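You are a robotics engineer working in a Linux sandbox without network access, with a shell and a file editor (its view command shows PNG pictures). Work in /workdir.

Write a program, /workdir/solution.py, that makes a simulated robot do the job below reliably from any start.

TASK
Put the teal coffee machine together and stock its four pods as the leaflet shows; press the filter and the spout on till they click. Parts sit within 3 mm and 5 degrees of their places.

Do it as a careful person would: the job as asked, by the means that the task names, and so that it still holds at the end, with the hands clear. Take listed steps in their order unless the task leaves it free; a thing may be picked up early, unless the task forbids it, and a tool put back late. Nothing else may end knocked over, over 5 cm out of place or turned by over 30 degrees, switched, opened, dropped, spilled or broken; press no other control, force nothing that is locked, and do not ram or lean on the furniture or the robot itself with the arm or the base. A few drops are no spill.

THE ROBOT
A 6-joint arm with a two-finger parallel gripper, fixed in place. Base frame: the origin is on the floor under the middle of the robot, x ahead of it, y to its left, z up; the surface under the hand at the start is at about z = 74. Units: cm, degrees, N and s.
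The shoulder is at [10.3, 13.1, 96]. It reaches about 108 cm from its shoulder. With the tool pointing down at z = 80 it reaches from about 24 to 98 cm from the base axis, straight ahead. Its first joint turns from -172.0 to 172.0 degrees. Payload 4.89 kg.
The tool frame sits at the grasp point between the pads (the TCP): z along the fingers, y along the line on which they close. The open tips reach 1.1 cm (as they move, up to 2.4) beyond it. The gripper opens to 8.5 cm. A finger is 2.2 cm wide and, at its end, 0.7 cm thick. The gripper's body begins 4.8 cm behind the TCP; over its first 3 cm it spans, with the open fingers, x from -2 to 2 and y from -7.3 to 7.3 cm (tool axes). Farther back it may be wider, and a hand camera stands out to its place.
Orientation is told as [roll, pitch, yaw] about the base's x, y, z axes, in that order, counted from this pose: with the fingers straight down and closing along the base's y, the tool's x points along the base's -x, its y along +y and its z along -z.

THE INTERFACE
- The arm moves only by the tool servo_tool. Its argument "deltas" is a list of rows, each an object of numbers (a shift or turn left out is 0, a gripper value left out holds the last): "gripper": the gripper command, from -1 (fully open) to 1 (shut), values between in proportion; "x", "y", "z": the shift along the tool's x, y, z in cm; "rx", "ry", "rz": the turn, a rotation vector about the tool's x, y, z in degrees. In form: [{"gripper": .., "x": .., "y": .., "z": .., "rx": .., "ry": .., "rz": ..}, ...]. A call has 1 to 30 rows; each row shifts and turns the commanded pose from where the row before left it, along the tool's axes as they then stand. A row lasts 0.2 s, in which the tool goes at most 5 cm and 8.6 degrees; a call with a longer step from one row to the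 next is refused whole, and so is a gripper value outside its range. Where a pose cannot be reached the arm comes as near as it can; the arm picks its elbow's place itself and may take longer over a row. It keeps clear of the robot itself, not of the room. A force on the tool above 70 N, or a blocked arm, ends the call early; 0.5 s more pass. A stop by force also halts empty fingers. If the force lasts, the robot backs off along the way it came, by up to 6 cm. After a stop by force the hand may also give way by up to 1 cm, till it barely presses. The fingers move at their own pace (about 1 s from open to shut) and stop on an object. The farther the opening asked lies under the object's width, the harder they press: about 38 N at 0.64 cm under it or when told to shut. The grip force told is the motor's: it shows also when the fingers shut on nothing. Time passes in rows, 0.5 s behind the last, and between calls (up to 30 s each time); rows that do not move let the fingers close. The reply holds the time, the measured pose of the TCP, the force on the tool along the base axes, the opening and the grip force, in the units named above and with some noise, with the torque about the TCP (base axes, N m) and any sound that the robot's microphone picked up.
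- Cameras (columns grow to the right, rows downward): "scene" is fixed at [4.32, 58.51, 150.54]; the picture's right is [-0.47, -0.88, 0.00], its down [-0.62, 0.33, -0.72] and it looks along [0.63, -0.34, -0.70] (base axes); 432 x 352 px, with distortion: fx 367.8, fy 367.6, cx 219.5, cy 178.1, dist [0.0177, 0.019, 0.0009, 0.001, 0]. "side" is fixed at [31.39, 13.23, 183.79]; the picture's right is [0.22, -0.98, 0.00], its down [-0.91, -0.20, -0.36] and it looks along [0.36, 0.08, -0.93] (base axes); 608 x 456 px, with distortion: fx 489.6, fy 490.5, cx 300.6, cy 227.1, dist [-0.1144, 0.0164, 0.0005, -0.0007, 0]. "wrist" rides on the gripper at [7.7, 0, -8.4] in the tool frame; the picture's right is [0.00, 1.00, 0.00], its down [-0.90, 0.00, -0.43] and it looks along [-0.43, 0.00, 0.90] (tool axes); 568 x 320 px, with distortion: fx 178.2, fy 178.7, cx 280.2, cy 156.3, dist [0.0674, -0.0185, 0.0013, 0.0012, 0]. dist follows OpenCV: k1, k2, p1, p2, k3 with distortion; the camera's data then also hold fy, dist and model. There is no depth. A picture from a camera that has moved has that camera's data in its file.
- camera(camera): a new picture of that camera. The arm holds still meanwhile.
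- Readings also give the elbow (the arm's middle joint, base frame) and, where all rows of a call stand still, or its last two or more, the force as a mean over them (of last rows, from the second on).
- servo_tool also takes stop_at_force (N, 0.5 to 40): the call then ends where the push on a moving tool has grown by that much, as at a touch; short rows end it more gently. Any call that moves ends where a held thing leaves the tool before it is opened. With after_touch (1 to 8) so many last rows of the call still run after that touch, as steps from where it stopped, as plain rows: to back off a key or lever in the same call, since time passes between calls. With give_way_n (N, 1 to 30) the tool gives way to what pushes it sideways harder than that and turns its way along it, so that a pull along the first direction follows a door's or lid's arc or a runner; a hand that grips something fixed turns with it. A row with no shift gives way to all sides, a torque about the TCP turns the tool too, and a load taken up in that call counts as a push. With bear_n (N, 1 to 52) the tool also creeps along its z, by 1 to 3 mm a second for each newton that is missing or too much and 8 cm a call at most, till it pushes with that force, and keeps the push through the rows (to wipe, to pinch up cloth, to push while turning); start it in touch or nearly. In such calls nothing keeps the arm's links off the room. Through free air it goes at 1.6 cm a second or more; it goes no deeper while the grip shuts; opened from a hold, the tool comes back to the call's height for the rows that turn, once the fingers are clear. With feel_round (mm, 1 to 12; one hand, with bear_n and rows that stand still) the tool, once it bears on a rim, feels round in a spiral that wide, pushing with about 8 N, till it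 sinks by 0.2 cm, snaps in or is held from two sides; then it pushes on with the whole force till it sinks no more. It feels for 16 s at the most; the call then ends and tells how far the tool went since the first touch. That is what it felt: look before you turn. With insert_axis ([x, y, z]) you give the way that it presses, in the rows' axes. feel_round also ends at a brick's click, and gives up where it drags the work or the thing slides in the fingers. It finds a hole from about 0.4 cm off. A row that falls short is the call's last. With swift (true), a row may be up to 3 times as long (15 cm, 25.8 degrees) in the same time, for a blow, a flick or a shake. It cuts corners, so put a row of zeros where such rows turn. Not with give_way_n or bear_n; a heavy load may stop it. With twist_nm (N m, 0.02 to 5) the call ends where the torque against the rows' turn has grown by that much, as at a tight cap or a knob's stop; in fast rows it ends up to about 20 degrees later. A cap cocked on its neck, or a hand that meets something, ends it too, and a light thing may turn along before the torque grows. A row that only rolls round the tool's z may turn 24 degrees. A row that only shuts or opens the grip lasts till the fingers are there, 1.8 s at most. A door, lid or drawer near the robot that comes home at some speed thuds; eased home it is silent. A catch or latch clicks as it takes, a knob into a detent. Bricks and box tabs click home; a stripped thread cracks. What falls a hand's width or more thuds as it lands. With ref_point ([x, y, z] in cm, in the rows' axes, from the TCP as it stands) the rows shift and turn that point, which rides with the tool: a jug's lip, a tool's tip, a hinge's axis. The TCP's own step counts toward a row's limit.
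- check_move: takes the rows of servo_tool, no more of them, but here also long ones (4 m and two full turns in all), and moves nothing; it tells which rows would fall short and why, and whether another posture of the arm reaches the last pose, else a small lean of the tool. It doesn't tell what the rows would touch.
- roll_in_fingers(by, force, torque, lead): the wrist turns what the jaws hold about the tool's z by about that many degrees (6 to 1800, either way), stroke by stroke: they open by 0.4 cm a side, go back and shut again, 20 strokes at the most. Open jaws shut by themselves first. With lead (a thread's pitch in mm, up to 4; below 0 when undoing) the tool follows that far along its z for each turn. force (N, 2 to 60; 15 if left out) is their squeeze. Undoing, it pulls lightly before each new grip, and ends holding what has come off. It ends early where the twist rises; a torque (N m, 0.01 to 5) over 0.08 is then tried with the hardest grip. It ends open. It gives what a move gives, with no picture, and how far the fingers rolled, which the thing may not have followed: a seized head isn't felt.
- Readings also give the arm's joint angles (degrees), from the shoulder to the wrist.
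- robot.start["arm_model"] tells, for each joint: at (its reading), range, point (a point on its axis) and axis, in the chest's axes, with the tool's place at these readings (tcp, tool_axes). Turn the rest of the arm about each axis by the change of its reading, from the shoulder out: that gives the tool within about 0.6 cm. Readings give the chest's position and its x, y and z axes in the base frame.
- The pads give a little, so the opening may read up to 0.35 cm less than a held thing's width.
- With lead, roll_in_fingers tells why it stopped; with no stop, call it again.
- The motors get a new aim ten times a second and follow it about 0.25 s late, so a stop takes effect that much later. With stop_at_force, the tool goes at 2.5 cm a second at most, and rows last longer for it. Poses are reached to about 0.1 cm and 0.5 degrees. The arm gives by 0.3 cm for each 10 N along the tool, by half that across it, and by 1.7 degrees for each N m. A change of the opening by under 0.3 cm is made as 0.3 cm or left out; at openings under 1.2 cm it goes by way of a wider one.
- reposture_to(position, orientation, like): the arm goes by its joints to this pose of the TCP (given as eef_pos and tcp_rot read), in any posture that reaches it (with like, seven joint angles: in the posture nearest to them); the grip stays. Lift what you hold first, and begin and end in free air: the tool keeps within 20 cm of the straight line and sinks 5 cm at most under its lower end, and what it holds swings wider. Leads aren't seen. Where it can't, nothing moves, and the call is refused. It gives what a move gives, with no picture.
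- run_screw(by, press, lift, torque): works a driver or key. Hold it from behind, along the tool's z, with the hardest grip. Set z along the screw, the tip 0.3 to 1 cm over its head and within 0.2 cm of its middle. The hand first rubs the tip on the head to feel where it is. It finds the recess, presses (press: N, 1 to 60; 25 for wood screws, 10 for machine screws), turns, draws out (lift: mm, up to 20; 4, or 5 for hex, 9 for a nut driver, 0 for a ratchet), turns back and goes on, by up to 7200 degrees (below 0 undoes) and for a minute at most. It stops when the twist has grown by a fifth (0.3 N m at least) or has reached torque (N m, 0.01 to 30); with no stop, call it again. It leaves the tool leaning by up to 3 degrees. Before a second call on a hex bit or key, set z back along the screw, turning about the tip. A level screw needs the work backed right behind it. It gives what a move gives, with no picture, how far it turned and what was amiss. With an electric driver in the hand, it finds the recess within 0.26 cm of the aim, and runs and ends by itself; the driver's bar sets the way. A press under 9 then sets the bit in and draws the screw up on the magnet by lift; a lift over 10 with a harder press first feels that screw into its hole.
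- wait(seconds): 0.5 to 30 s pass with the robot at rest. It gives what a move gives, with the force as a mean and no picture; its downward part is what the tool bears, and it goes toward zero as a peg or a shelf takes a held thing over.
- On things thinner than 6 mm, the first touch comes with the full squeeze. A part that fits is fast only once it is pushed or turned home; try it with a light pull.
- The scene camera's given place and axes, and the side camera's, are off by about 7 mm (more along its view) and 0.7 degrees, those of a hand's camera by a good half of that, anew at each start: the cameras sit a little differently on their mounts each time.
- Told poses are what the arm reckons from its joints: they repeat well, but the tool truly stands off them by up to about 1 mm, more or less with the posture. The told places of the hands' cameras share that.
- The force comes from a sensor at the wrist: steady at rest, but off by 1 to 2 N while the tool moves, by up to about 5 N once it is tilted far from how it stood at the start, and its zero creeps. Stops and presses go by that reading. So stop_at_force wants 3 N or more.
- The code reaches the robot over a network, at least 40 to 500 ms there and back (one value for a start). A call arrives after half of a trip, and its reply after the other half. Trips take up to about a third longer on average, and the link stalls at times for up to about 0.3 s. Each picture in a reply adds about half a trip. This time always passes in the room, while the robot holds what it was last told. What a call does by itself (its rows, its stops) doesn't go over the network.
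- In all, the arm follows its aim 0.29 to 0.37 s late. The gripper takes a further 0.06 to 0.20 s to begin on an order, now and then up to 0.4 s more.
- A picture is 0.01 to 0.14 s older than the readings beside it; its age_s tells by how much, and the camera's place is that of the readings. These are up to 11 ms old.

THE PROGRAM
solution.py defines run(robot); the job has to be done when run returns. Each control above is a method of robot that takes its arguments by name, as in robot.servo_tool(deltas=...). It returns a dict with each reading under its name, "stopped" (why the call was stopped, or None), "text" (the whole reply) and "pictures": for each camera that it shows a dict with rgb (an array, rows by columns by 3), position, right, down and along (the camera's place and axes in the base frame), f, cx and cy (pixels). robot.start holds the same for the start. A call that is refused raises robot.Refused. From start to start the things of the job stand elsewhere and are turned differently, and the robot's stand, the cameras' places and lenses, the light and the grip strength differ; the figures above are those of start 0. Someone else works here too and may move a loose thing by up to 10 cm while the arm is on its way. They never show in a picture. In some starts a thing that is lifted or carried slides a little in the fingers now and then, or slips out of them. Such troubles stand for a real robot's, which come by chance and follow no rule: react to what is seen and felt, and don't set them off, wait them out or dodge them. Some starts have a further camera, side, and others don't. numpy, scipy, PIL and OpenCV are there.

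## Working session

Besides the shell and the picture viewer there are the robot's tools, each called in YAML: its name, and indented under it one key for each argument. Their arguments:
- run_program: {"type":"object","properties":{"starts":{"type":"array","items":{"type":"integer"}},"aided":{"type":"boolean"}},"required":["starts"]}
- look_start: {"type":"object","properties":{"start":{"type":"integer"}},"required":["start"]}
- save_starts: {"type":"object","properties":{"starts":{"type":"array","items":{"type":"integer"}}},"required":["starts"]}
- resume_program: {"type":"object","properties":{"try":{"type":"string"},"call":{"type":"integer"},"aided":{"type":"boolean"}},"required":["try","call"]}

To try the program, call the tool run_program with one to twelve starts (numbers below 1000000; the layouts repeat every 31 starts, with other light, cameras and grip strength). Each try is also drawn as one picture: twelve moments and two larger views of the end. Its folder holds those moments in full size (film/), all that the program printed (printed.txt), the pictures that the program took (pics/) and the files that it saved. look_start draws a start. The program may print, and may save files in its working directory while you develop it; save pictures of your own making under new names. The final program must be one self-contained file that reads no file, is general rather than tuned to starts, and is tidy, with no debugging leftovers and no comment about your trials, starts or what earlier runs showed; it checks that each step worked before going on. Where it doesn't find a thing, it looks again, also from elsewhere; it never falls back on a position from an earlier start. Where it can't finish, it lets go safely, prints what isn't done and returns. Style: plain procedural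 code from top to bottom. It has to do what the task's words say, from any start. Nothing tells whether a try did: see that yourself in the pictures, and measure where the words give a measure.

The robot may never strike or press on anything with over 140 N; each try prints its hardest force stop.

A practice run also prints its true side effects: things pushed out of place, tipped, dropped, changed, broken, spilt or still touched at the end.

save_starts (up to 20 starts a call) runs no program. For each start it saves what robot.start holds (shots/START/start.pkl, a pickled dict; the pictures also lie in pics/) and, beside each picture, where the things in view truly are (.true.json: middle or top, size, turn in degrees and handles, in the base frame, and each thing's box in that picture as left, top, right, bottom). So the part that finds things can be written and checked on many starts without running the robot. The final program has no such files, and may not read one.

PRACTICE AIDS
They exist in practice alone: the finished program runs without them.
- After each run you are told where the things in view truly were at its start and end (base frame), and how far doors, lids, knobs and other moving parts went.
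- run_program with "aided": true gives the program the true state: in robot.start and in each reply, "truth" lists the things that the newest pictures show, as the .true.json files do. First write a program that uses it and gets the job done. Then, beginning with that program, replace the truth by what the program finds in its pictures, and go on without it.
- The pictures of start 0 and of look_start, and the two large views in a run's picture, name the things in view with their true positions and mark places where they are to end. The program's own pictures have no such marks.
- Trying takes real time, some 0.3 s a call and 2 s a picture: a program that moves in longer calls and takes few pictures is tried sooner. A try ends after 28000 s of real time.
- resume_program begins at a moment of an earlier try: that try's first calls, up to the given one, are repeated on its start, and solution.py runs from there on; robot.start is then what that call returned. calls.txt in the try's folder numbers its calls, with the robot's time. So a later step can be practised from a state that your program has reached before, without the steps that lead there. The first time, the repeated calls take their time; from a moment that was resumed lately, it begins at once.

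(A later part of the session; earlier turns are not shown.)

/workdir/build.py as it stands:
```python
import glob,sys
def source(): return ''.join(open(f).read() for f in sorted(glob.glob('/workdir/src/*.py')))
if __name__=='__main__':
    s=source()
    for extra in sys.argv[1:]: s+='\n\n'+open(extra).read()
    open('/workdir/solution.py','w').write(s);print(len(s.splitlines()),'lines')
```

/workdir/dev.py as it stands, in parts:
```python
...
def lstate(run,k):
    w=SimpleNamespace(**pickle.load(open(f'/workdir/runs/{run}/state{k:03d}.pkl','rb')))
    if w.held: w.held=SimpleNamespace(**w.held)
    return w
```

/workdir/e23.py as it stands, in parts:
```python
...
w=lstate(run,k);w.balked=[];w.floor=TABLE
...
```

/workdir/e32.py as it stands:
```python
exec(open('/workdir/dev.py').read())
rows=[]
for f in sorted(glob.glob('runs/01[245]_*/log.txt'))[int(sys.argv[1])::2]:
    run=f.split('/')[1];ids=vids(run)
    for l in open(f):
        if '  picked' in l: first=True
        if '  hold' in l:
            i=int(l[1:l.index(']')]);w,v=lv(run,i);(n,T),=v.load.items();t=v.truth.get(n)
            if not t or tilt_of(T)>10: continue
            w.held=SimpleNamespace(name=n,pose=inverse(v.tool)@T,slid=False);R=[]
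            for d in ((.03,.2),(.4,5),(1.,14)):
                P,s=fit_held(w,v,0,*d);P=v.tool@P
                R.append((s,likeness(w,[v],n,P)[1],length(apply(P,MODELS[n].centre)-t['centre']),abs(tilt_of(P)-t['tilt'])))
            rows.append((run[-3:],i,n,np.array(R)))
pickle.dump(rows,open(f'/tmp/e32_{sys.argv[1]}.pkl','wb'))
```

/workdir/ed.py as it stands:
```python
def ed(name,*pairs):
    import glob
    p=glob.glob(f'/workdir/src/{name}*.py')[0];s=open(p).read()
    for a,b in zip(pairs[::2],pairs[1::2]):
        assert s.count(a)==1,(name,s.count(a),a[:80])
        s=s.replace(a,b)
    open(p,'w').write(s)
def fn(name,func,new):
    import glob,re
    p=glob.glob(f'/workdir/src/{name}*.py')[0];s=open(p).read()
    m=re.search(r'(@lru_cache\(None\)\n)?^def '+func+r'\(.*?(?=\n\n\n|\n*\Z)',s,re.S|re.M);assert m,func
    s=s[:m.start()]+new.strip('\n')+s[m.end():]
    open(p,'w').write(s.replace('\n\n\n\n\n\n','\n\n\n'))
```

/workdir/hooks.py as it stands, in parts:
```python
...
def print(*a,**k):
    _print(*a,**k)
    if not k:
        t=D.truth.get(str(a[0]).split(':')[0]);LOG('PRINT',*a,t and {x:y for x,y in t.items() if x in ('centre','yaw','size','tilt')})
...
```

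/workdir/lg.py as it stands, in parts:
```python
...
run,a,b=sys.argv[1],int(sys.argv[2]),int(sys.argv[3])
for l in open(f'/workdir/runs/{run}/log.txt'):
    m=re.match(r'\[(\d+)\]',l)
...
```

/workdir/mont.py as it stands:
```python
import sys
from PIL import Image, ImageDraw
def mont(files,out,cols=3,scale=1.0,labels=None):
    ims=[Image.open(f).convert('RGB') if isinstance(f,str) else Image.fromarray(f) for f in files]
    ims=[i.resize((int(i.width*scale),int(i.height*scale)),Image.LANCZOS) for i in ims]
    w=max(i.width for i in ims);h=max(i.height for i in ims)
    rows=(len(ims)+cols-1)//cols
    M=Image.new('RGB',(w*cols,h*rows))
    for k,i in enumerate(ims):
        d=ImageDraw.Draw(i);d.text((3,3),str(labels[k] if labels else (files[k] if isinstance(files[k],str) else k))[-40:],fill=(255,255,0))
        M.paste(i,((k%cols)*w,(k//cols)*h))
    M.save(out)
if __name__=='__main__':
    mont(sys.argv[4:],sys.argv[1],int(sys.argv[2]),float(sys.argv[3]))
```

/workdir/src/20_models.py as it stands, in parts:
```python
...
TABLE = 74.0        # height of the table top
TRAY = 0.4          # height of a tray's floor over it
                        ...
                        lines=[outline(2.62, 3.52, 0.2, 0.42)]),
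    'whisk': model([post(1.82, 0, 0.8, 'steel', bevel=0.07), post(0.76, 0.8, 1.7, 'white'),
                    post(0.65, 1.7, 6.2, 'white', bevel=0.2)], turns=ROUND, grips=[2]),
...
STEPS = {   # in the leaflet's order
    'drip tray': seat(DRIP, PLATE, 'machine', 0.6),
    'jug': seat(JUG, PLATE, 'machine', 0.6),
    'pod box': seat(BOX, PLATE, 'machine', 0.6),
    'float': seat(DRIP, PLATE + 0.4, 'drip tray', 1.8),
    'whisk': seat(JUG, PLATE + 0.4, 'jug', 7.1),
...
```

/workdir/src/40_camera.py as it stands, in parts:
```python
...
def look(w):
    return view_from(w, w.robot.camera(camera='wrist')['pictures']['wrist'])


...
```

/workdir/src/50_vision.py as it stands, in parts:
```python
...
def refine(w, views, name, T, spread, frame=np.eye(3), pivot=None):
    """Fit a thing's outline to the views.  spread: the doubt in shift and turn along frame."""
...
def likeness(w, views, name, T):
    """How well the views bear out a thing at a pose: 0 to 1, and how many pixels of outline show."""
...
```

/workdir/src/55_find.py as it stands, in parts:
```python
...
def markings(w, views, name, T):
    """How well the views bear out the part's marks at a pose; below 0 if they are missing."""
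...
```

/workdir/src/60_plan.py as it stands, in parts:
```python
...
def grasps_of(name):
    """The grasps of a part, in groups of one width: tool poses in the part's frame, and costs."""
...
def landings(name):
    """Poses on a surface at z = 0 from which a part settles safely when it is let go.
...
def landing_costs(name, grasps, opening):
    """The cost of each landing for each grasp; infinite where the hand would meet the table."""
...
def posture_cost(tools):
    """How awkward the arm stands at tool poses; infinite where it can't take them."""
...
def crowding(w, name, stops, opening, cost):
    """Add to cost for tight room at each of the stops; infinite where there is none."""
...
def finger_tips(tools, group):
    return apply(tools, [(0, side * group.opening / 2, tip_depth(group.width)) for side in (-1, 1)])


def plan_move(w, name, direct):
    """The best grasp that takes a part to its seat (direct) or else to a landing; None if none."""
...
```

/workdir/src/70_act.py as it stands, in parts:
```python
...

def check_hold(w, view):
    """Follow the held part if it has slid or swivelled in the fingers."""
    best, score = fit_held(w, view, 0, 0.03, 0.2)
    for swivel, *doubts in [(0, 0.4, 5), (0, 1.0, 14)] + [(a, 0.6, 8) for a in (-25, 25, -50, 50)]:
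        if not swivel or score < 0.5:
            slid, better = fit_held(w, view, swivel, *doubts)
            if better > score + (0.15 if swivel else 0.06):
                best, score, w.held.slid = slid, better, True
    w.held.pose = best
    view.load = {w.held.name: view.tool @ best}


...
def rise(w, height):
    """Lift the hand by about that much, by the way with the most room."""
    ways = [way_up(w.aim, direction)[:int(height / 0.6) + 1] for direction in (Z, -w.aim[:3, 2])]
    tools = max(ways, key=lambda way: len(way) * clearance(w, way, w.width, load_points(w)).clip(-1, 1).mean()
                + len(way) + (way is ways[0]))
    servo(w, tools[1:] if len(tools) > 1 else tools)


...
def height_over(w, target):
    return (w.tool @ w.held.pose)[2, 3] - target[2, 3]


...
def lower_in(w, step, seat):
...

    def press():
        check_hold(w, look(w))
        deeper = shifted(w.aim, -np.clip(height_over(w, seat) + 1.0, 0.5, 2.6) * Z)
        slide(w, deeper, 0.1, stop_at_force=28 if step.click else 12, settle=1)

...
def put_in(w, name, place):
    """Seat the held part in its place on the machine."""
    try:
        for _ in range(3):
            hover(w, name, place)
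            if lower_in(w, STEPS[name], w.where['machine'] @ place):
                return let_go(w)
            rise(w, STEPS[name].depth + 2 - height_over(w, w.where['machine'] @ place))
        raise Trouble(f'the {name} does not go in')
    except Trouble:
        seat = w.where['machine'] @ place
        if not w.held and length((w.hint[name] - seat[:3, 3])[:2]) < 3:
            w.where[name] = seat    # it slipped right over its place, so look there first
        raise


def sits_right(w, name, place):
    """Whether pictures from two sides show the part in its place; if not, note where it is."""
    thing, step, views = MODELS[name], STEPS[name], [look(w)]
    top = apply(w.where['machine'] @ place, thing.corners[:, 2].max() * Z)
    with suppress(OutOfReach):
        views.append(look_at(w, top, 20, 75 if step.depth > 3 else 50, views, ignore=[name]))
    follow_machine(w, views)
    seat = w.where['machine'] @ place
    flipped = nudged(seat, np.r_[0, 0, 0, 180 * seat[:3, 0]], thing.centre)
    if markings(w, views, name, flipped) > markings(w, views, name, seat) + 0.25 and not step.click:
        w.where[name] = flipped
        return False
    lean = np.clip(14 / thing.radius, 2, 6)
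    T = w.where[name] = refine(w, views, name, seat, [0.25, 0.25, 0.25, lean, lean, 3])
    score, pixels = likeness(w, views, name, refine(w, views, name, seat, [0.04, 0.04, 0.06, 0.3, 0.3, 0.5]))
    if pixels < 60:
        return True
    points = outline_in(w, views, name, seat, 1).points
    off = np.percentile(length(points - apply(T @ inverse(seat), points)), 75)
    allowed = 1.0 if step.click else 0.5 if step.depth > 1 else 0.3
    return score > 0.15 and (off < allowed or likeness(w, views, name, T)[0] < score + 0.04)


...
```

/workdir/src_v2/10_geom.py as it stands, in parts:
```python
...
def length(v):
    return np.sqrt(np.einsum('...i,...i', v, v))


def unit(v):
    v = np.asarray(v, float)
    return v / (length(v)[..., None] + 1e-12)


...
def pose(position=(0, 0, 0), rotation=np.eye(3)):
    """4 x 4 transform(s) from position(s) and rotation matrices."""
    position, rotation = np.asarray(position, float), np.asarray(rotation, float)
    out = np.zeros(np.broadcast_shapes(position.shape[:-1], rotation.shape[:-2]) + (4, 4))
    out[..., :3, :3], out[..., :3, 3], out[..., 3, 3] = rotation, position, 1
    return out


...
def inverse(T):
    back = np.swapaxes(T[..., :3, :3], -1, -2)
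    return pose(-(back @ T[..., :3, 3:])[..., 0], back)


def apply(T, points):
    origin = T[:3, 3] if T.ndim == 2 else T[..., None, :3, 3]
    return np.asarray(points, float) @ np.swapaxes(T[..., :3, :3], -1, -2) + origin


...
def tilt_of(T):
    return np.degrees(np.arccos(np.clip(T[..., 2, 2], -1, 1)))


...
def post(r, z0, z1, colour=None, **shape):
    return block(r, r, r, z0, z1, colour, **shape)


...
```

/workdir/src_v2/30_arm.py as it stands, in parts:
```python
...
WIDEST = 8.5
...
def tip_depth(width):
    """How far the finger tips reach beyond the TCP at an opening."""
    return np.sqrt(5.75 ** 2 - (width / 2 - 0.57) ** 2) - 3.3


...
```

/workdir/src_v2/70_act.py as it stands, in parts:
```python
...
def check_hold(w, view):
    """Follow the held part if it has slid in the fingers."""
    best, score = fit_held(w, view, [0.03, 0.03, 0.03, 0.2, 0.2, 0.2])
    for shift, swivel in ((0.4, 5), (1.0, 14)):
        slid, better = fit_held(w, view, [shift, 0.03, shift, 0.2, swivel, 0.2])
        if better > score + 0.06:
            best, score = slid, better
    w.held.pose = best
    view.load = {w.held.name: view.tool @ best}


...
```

```bash
cd /workdir && export OMP_NUM_THREADS=1 && python3 - <<'E'
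from ed import *
fn('70','fit_held','''
def fit_held(w, view, aside, down, swivel):
    """The held part's pose in the hand, fitted to a view within these doubts, and its likeness."""
    name, (_, y, z) = w.held.name, view.tool[:3, :3].T
    downward = unit(0.05 * z - Z + y[2] * y)
    T = refine(w, [view], name, view.tool @ w.held.pose, [aside, 0.03, down, 0.2, swivel, 0.2],
               np.c_[np.cross(y, downward), y, downward], apply(inverse(w.held.pose), Z))
    return inverse(view.tool) @ T, likeness(w, [view], name, T)[0]
''')
ed('20',"post(1.82, 0, 0.8, 'steel'","post(1.86, 0, 0.8, 'steel'")
s=open('e32.py').read().replace("((.03,.2),(.4,5),(1.,14))","((.03,.03,.2),(.04,.4,4),(.08,1.,12),(.6,.6,8))").replace("fit_held(w,v,0,*d)","fit_held(w,v,*d)")
open('e32.py','w').write(s)
E
cat > e32b.py <<'E'
import pickle,numpy as np
np.set_printoptions(suppress=True,linewidth=220,precision=2)
rows=sum([pickle.load(open(f'/tmp/e32_{k}.pkl','rb')) for k in (0,1)],[]);print(len(rows))
def rule(R,m,m3,least):
    b=0
    for j in (1,2,3):
        if R[j,0]>max(R[b,0]+(m3 if j==3 else m),least): b=j
    return b
for m,k,least in [(9,9,0),(.06,9,0),(.06,9,.4),(.04,9,.4),(.1,9,.4),(.06,.2,.4),(.06,.25,.4),(.06,.15,.4)]:
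    b=[rule(r[3],m,k,least) for r in rows];e=np.array([r[3][j,2] for r,j in zip(rows,b)]);e0=np.array([r[3][0,2] for r in rows]);a=np.array([r[3][j,3] for r,j in zip(rows,b)])
    print(m,k,least,'accepted',np.bincount(b),'worse',(e>e0+.08).sum(),'better',(e<e0-.08).sum(),'err>.3',(e>.3).sum(),'>.22',(e>.22).sum(),'tilt>4',(a>4).sum(),'mean',e.mean().round(3))
for r in rows:
    j=rule(r[3],.06,.2,.4)
    if r[3][j,2]>.33 or 5<r[3][j,3]<170 or j==3: print(r[:3],j,r[3][:,[0,2,3]].tolist().__repr__() and r[3][:,[0,2,3]].ravel())
E
(python3 e32.py 0 & python3 e32.py 1; wait); python3 e32b.py
```

```text
478
9 9 0 accepted [478] worse 0 better 0 err>.3 27 >.22 70 tilt>4 6 mean 0.148
0.06 9 0 accepted [406  61  11] worse 8 better 18 err>.3 19 >.22 61 tilt>4 7 mean 0.141
0.06 9 0.4 accepted [411  56  11] worse 7 better 16 err>.3 20 >.22 62 tilt>4 6 mean 0.141
0.04 9 0.4 accepted [368  82  28] worse 10 better 21 err>.3 16 >.22 60 tilt>4 6 mean 0.139
0.1 9 0.4 accepted [438  28  12] worse 7 better 16 err>.3 22 >.22 66 tilt>4 7 mean 0.143
0.06 0.2 0.4 accepted [411  56  11] worse 7 better 16 err>.3 20 >.22 62 tilt>4 6 mean 0.141
0.06 0.25 0.4 accepted [411  56  11] worse 7 better 16 err>.3 20 >.22 62 tilt>4 6 mean 0.141
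0.06 0.15 0.4 accepted [411  56  11] worse 7 better 16 err>.3 20 >.22 62 tilt>4 6 mean 0.141
('312', 134, 'whisk') 0 [0.46 0.34 0.86 0.5  0.3  0.22 0.5  0.29 0.25 0.5  0.28 0.14]
('313', 90, 'jug') 0 [0.46 0.73 0.89 0.48 0.91 2.68 0.48 1.01 2.28 0.56 1.16 1.54]
('319', 326, 'whisk') 0 [0.08 0.41 0.6  0.14 0.11 0.6  0.29 0.68 7.74 0.14 0.14 0.95]
('319', 604, 'green pod') 0 [0.36 0.39 0.24 0.37 0.31 1.82 0.34 0.17 6.58 0.36 0.16 2.83]
('326', 67, 'jug') 0 [0.45 0.67 0.63 0.45 0.77 0.05 0.5  0.96 1.58 0.57 1.19 1.34]
('326', 406, 'green pod') 0 [0.33 0.35 0.47 0.15 0.67 1.25 0.23 0.33 9.93 0.32 0.43 5.24]
('313', 160, 'cup grid') 0 [0.63 0.34 0.08 0.64 0.32 0.72 0.62 0.63 2.64 0.75 0.28 0.89]
('315', 194, 'round lid') 0 [0.38 0.37 1.77 0.38 0.42 1.43 0.38 0.41 1.23 0.38 0.38 1.33]
('315', 438, 'purple pod') 0 [0.44 0.37 0.29 0.47 0.23 3.18 0.48 0.21 3.79 0.48 0.21 3.4 ]
('312', 273, 'tank lid') 1 [ 0.21  0.4   0.37  0.54  0.38 10.72  0.54  0.39 12.23  0.67  0.11  2.45]
```

```bash
cd /workdir && export OMP_NUM_THREADS=1 && python3 - <<'E'
from ed import *
ed('70',"and its likeness.","and its likeness.","    return inverse(view.tool) @ T, likeness(w, [view], name, T)[0]\n","    return inverse(view.tool) @ T, *likeness(w, [view], name, T)\n")
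fn('70','check_hold','''
def check_hold(w, view):
    """Follow the held part if it has slid in the fingers, most likely downward and swivelling."""
    best, score, _ = fit_held(w, view, 0.03, 0.03, 0.2)
    for aside, down, swivel in ((0.04, 0.4, 4), (0.08, 1.0, 12), (0.6, 0.6, 8)):
        slid, better, pixels = fit_held(w, view, aside, down, swivel)
        if better > max(score + 0.045 + 40 * aside / (pixels + 1), 0.35):
            best, score, w.held.slid = slid, better, True
    w.held.pose = best
    view.load = {w.held.name: view.tool @ best}
''')
ed('70',"""    def press():
        check_hold(w, look(w))
""","""    def press():
        if height_over(w, seat) > step.depth - 4:   # deeper in, the part doesn't show
            check_hold(w, look(w))
""",
"""            rise(w, STEPS[name].depth + 2 - height_over(w, w.where['machine'] @ place))
""","""            height = height_over(w, w.where['machine'] @ place)
            rise(w, STEPS[name].depth + 2 - height)
            if height < -1:     # it has given way in the fingers
                break
""",
"markings(w, views, name, seat) + 0.25 and not step.click","markings(w, views, name, seat) + 0.1 and not step.click")
s=open('e32b.py').read().replace("(m3 if j==3 else m)","m+m3*[0,.04,.08,.6][j]/(R[j,1]+1)").replace("[(9,9,0),(.06,9,0),(.06,9,.4),(.04,9,.4),(.1,9,.4),(.06,.2,.4),(.06,.25,.4),(.06,.15,.4)]","[(.045,40,.35),(.045,60,.35),(.03,60,.35),(.06,40,.35)]").replace(".06,.2,.4)",".045,40,.35)")
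open('e32b.py','w').write(s)
E
python3 e32b.py; cat e23.py
```

```text
478
0.045 40 0.35 accepted [396  65  13   4] worse 10 better 19 err>.3 17 >.22 61 tilt>4 5 mean 0.141
0.045 60 0.35 accepted [403  64   9   2] worse 9 better 17 err>.3 18 >.22 62 tilt>4 6 mean 0.141
0.03 60 0.35 accepted [369  88  19   2] worse 9 better 21 err>.3 15 >.22 58 tilt>4 5 mean 0.139
0.06 40 0.35 accepted [415  51   7   5] worse 7 better 17 err>.3 17 >.22 62 tilt>4 5 mean 0.141
('312', 134, 'whisk') 0 [0.46 0.34 0.86 0.5  0.3  0.22 0.5  0.29 0.25 0.5  0.28 0.14]
('313', 90, 'jug') 0 [0.46 0.73 0.89 0.48 0.91 2.68 0.48 1.01 2.28 0.56 1.16 1.54]
('319', 326, 'whisk') 0 [0.08 0.41 0.6  0.14 0.11 0.6  0.29 0.68 7.74 0.14 0.14 0.95]
('319', 604, 'green pod') 0 [0.36 0.39 0.24 0.37 0.31 1.82 0.34 0.17 6.58 0.36 0.16 2.83]
('324', 324, 'tank') 3 [0.56 0.12 0.43 0.58 0.12 0.55 0.61 0.09 0.4  0.68 0.18 1.16]
('326', 67, 'jug') 3 [0.45 0.67 0.63 0.45 0.77 0.05 0.5  0.96 1.58 0.57 1.19 1.34]
('326', 406, 'green pod') 0 [0.33 0.35 0.47 0.15 0.67 1.25 0.23 0.33 9.93 0.32 0.43 5.24]
('313', 160, 'cup grid') 3 [0.63 0.34 0.08 0.64 0.32 0.72 0.62 0.63 2.64 0.75 0.28 0.89]
('315', 194, 'round lid') 0 [0.38 0.37 1.77 0.38 0.42 1.43 0.38 0.41 1.23 0.38 0.38 1.33]
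('315', 438, 'purple pod') 0 [0.44 0.37 0.29 0.47 0.23 3.18 0.48 0.21 3.79 0.48 0.21 3.4 ]
('312', 273, 'tank lid') 3 [ 0.21  0.4   0.37  0.54  0.38 10.72  0.54  0.39 12.23  0.67  0.11  2.45]
exec(open('/workdir/dev.py').read())
rng=np.random.default_rng(1)
run=sys.argv[1];k=min(int(f[-7:-4]) for f in glob.glob(f'runs/{run}/state*'))
w=lstate(run,k);w.balked=[];w.floor=TABLE
def settle(name,T):
    ups=[(r@s)[2,:3] for r in resting_poses(name) for s in spins(MODELS[name].turns)];Ts=[r@s for r in resting_poses(name) for s in spins(MODELS[name].turns)]
    R=Ts[int(np.argmax(np.array(ups)@T[2,:3]))];return R
for name in sys.argv[2].split(',') if len(sys.argv)>2 else STEPS:
    keep=w.where.pop(name);thing=MODELS[name]
    spots=table_spots(w,2,thing.radius+4);spots=spots[(room_for(w,(spots+2*Z)[:,None],thing.radius+4)>1)&(np.abs(length((spots-SHOULDER)[:,:2])-60)<12)]
    res=[]
    for rest in resting_poses(name)[1:]:
        R=rest;chain=f'{tilt_of(R):.0f}';t=time.time()
        for hop in range(4):
            w.where[name]=pose(spots[rng.integers(len(spots))],turn(Z,rng.uniform(0,360)))@R
            p=plan_move(w,name,True)
            if p and not (p.cost>9 and tilt_of(R)>15): chain+=f'>seat({p.cost:.0f},w{p.group.width})';break
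            q=plan_move(w,name,False)
            if not q: chain+='>'+(f'seat!({p.cost:.0f})' if p else 'NONE');break
            c=landing_costs(name,q.grasp[None],min(q.group.width+1,WIDEST))[0];L=landings(name)[0][c.argmin()]
            R=settle(name,L);chain+=f'>[w{q.group.width} c{q.cost:.0f} t{180-tilt_of(q.pick):.0f}]{tilt_of(L):.0f}/{tilt_of(R):.0f}'
        res.append(chain+f' {time.time()-t:.0f}s')
    print(name,' | '.join(res),flush=True)
    w.where[name]=w.where['machine']@STEPS[name].place
```

```bash
cd /workdir && export OMP_NUM_THREADS=1 && python3 - <<'E'
from ed import *
ed('70',"""            best, score, w.held.slid = slid, better, True
    w.held.pose = best
""","""            best, score = slid, better
    w.held.slid |= length((best - w.held.pose)[:3, 3]) > 0.15
    w.held.pose = best
""")
E
cat > /tmp/a.py <<'E'
exec(open('/workdir/dev.py').read())
for run in sorted(glob.glob('runs/01[45]_*')):
    run=run.split('/')[1];L=[l for l in open(f'runs/{run}/log.txt') if '===== spout' in l]
    if not L: continue
    k=int(L[-1][1:L[-1].index(']')]);w=lstate(run,k);w.balked=[];w.floor=TABLE
    if 'spout' not in w.where: continue
    t=time.time();p=plan_move(w,'spout',True);d='D'
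    if not p: p=plan_move(w,'spout',False);d='S'
    pad=p and apply(p.grasp,[0,0,tip_depth(p.group.width)-.4])
    print(run,f'tilt {tilt_of(w.where["spout"]):.0f}',d,p and f'cost {p.cost:.1f} w {p.group.width} pad {pad} pick {180-tilt_of(p.pick):.0f} put {p.place is not None and round(180-tilt_of(p.place@p.grasp))} x {p.grasp[:3,0]}',f'{time.time()-t:.1f}s')
E
(python3 /tmp/a.py > /tmp/o1 & python3 e23.py 015_start322 "spout,tank,pod box,drip tray,red pod,round lid,whisk,jug" > /tmp/o2; wait); cat /tmp/o1 /tmp/o2
```

```text
014_start311 tilt 1 D cost 2.1 w 3.6 pad [0.   1.86 1.83] pick 7 put 8 x [ 0.   -0.99 -0.13] 2.1s
014_start312 tilt 3 D cost 2.1 w 3.6 pad [0.   1.86 1.83] pick 8 put 8 x [-0.    0.99  0.13] 0.2s
015_start313 tilt 1 D cost 2.4 w 3.6 pad [0.   1.86 1.83] pick 8 put 8 x [-0.    0.99  0.13] 0.2s
015_start314 tilt 5 D cost 2.1 w 3.6 pad [0.   1.86 1.83] pick 8 put 8 x [ 0.   -0.99 -0.13] 0.2s
015_start317 tilt 1 D cost 2.1 w 3.6 pad [0.   1.86 1.83] pick 8 put 8 x [-0.    0.99  0.13] 0.2s
015_start318 tilt 11 D cost 2.0 w 3.6 pad [0.   2.55 1.97] pick 4 put 15 x [ 0.   -0.97 -0.26] 0.1s
015_start319 tilt 1 D cost 2.1 w 3.6 pad [0.   1.86 1.83] pick 8 put 8 x [ 0.   -0.99 -0.13] 0.2s
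015_start320 tilt 9 D cost 1.9 w 3.6 pad [0.   1.86 1.83] pick 2 put 8 x [ 0.   -0.99 -0.13] 0.2s
015_start322 tilt 1 D cost 2.1 w 3.6 pad [0.   1.86 1.83] pick 8 put 8 x [-0.    0.99  0.13] 0.2s
015_start324 tilt 179 S cost 19.6 w 7.6 pad [0.22 0.   1.57] pick 44 put False x [-0.71  0.    0.71] 0.8s
015_start325 tilt 1 D cost 2.1 w 3.6 pad [0.   1.86 1.83] pick 7 put 8 x [-0.    0.99  0.13] 0.2s
015_start326 tilt 0 D cost 2.4 w 3.6 pad [0.   1.86 1.83] pick 8 put 8 x [-0.    0.99  0.13] 0.2s
spout 63>seat(4,w3.6) 2s | 76>[w7.6 c9 t31]10/10>seat(1,w3.6) 1s | 76>[w7.6 c9 t38]10/10>seat(1,w3.6) 1s | 78>seat(5,w3.6) 0s | 86>seat(6,w3.6) 0s | 180>[w3.6 c19 t8]105/76>[w7.6 c9 t31]10/10>seat(1,w3.6) 1s | 0>seat(1,w3.6) 0s
tank 90>[w0.08 c12 t45]0/0>seat(1,w5.8) 12s | 90>seat(5,w5.8) 0s | 180>[w5.8 c13 t97]20/0>seat(1,w5.8) 3s
pod box 90>[w0.3 c12 t45]0/0>seat(3,w5.6) 3s | 90>seat(6,w5.6) 0s | 180>[w5.6 c15 t45]90/90>seat(6,w5.6) 1s
drip tray 90>[w7.6 c7 t37]0/0>seat(5,w5.8) 2s | 90>seat(6,w5.8) 0s | 180>[w5.8 c15 t60]60/90>seat(6,w5.8) 0s
red pod 107>[w2.54 c8 t40]10/0>seat(2,w2.54) 1s | 135>[w2.54 c11 t60]30/0>seat(2,w2.54) 2s | 180>[w2.54 c27 t37]107/107>[w2.54 c8 t40]10/0>seat(2,w2.54) 3s
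round lid 145>[w0.9 c18 t55]30/0>seat(3,w1.78) 1s | 180>[w5.8 c44 t15]145/145>[w0.9 c17 t56]30/0>seat(3,w1.78) 2s
whisk 103>[w1.3 c7 t35]0/0>[w1.3 c1 t0]0/0>[w1.3 c1 t0]0/0>[w1.3 c1 t0]0/0 12s | 180>[w1.3 c26 t60]103/103>[w1.3 c7 t50]0/0>[w1.3 c1 t0]0/0>[w1.3 c1 t0]0/0 10s
jug 90>seat(6,w5.8) 4s | 180>[w5.8 c23 t37]90/90>seat(6,w5.8) 5s
```

```bash
cd /workdir && export OMP_NUM_THREADS=1 && cat > /tmp/a.py <<'E'
exec(open('/workdir/dev.py').read())
w=lstate('015_start324',614);w.balked=[];w.floor=TABLE+TRAY
print(apply(inverse(w.where['machine']),apply(w.where['spout'],[[0,0,2.8],[1.8,3.8,2.8],[-1.8,3.8,2.8],[1.8,-3.8,2.8],[-1.8,-3.8,2.8]])))
for k in range(5):
    p=plan_move(w,'spout',False);pad=apply(p.grasp,[0,0,tip_depth(p.group.width)-.4])
    c=landing_costs('spout',p.grasp[None],min(p.group.width+1,WIDEST))[0];L=landings('spout')[0][c.argmin()]
    print(f'cost {p.cost:.1f} w {p.group.width} pad {pad} pick {180-tilt_of(p.pick):.0f} land {tilt_of(L):.0f}')
    w.balked.append((p.pick,finger_tips(p.pick,p.group)))
for g in grasps_of('spout'):
    picks=w.where['spout']@g.tools;closing=tip_depth(g.width)-tip_depth(g.opening)
    a=crowding(w,'spout',[picks@pose(k*Z) for k in (closing,-2,-4.5)],g.opening,posture_cost(picks))
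    l=landing_costs('spout',g.tools,min(g.width+1,WIDEST)).min(1)
    print(g.width,len(g.tools),np.isfinite(a).sum(),np.isfinite(a+l).sum(),(a+l+g.costs).min())
E
python3 /tmp/a.py
```

```text
[[-17.09  -5.4    0.37]
 [-15.28  -9.2    0.37]
 [-18.88  -9.21   0.37]
 [-15.3   -1.6    0.36]
 [-18.9   -1.61   0.36]]
cost 20.0 w 7.14 pad [-0.18  0.12  0.62] pick 45 land 76
cost 22.1 w 2.8 pad [0.   2.61 0.28] pick 7 land 105
cost 22.5 w 7.14 pad [-0.18  0.12  0.62] pick 45 land 86
cost 23.8 w 2.8 pad [0.   0.29 0.17] pick 15 land 105
cost 24.8 w 2.8 pad [0.   2.61 0.28] pick 7 land 105
3.6 4754 0 0 inf
7.6 2808 102 102 20.989165375122067
2.8 1866 220 220 22.10774786701656
7.14 986 412 412 19.99937483044213
```

```bash
cd /workdir && python3 build.py hooks.py && python3 -c "import solution"
```

```text
1819 lines
```

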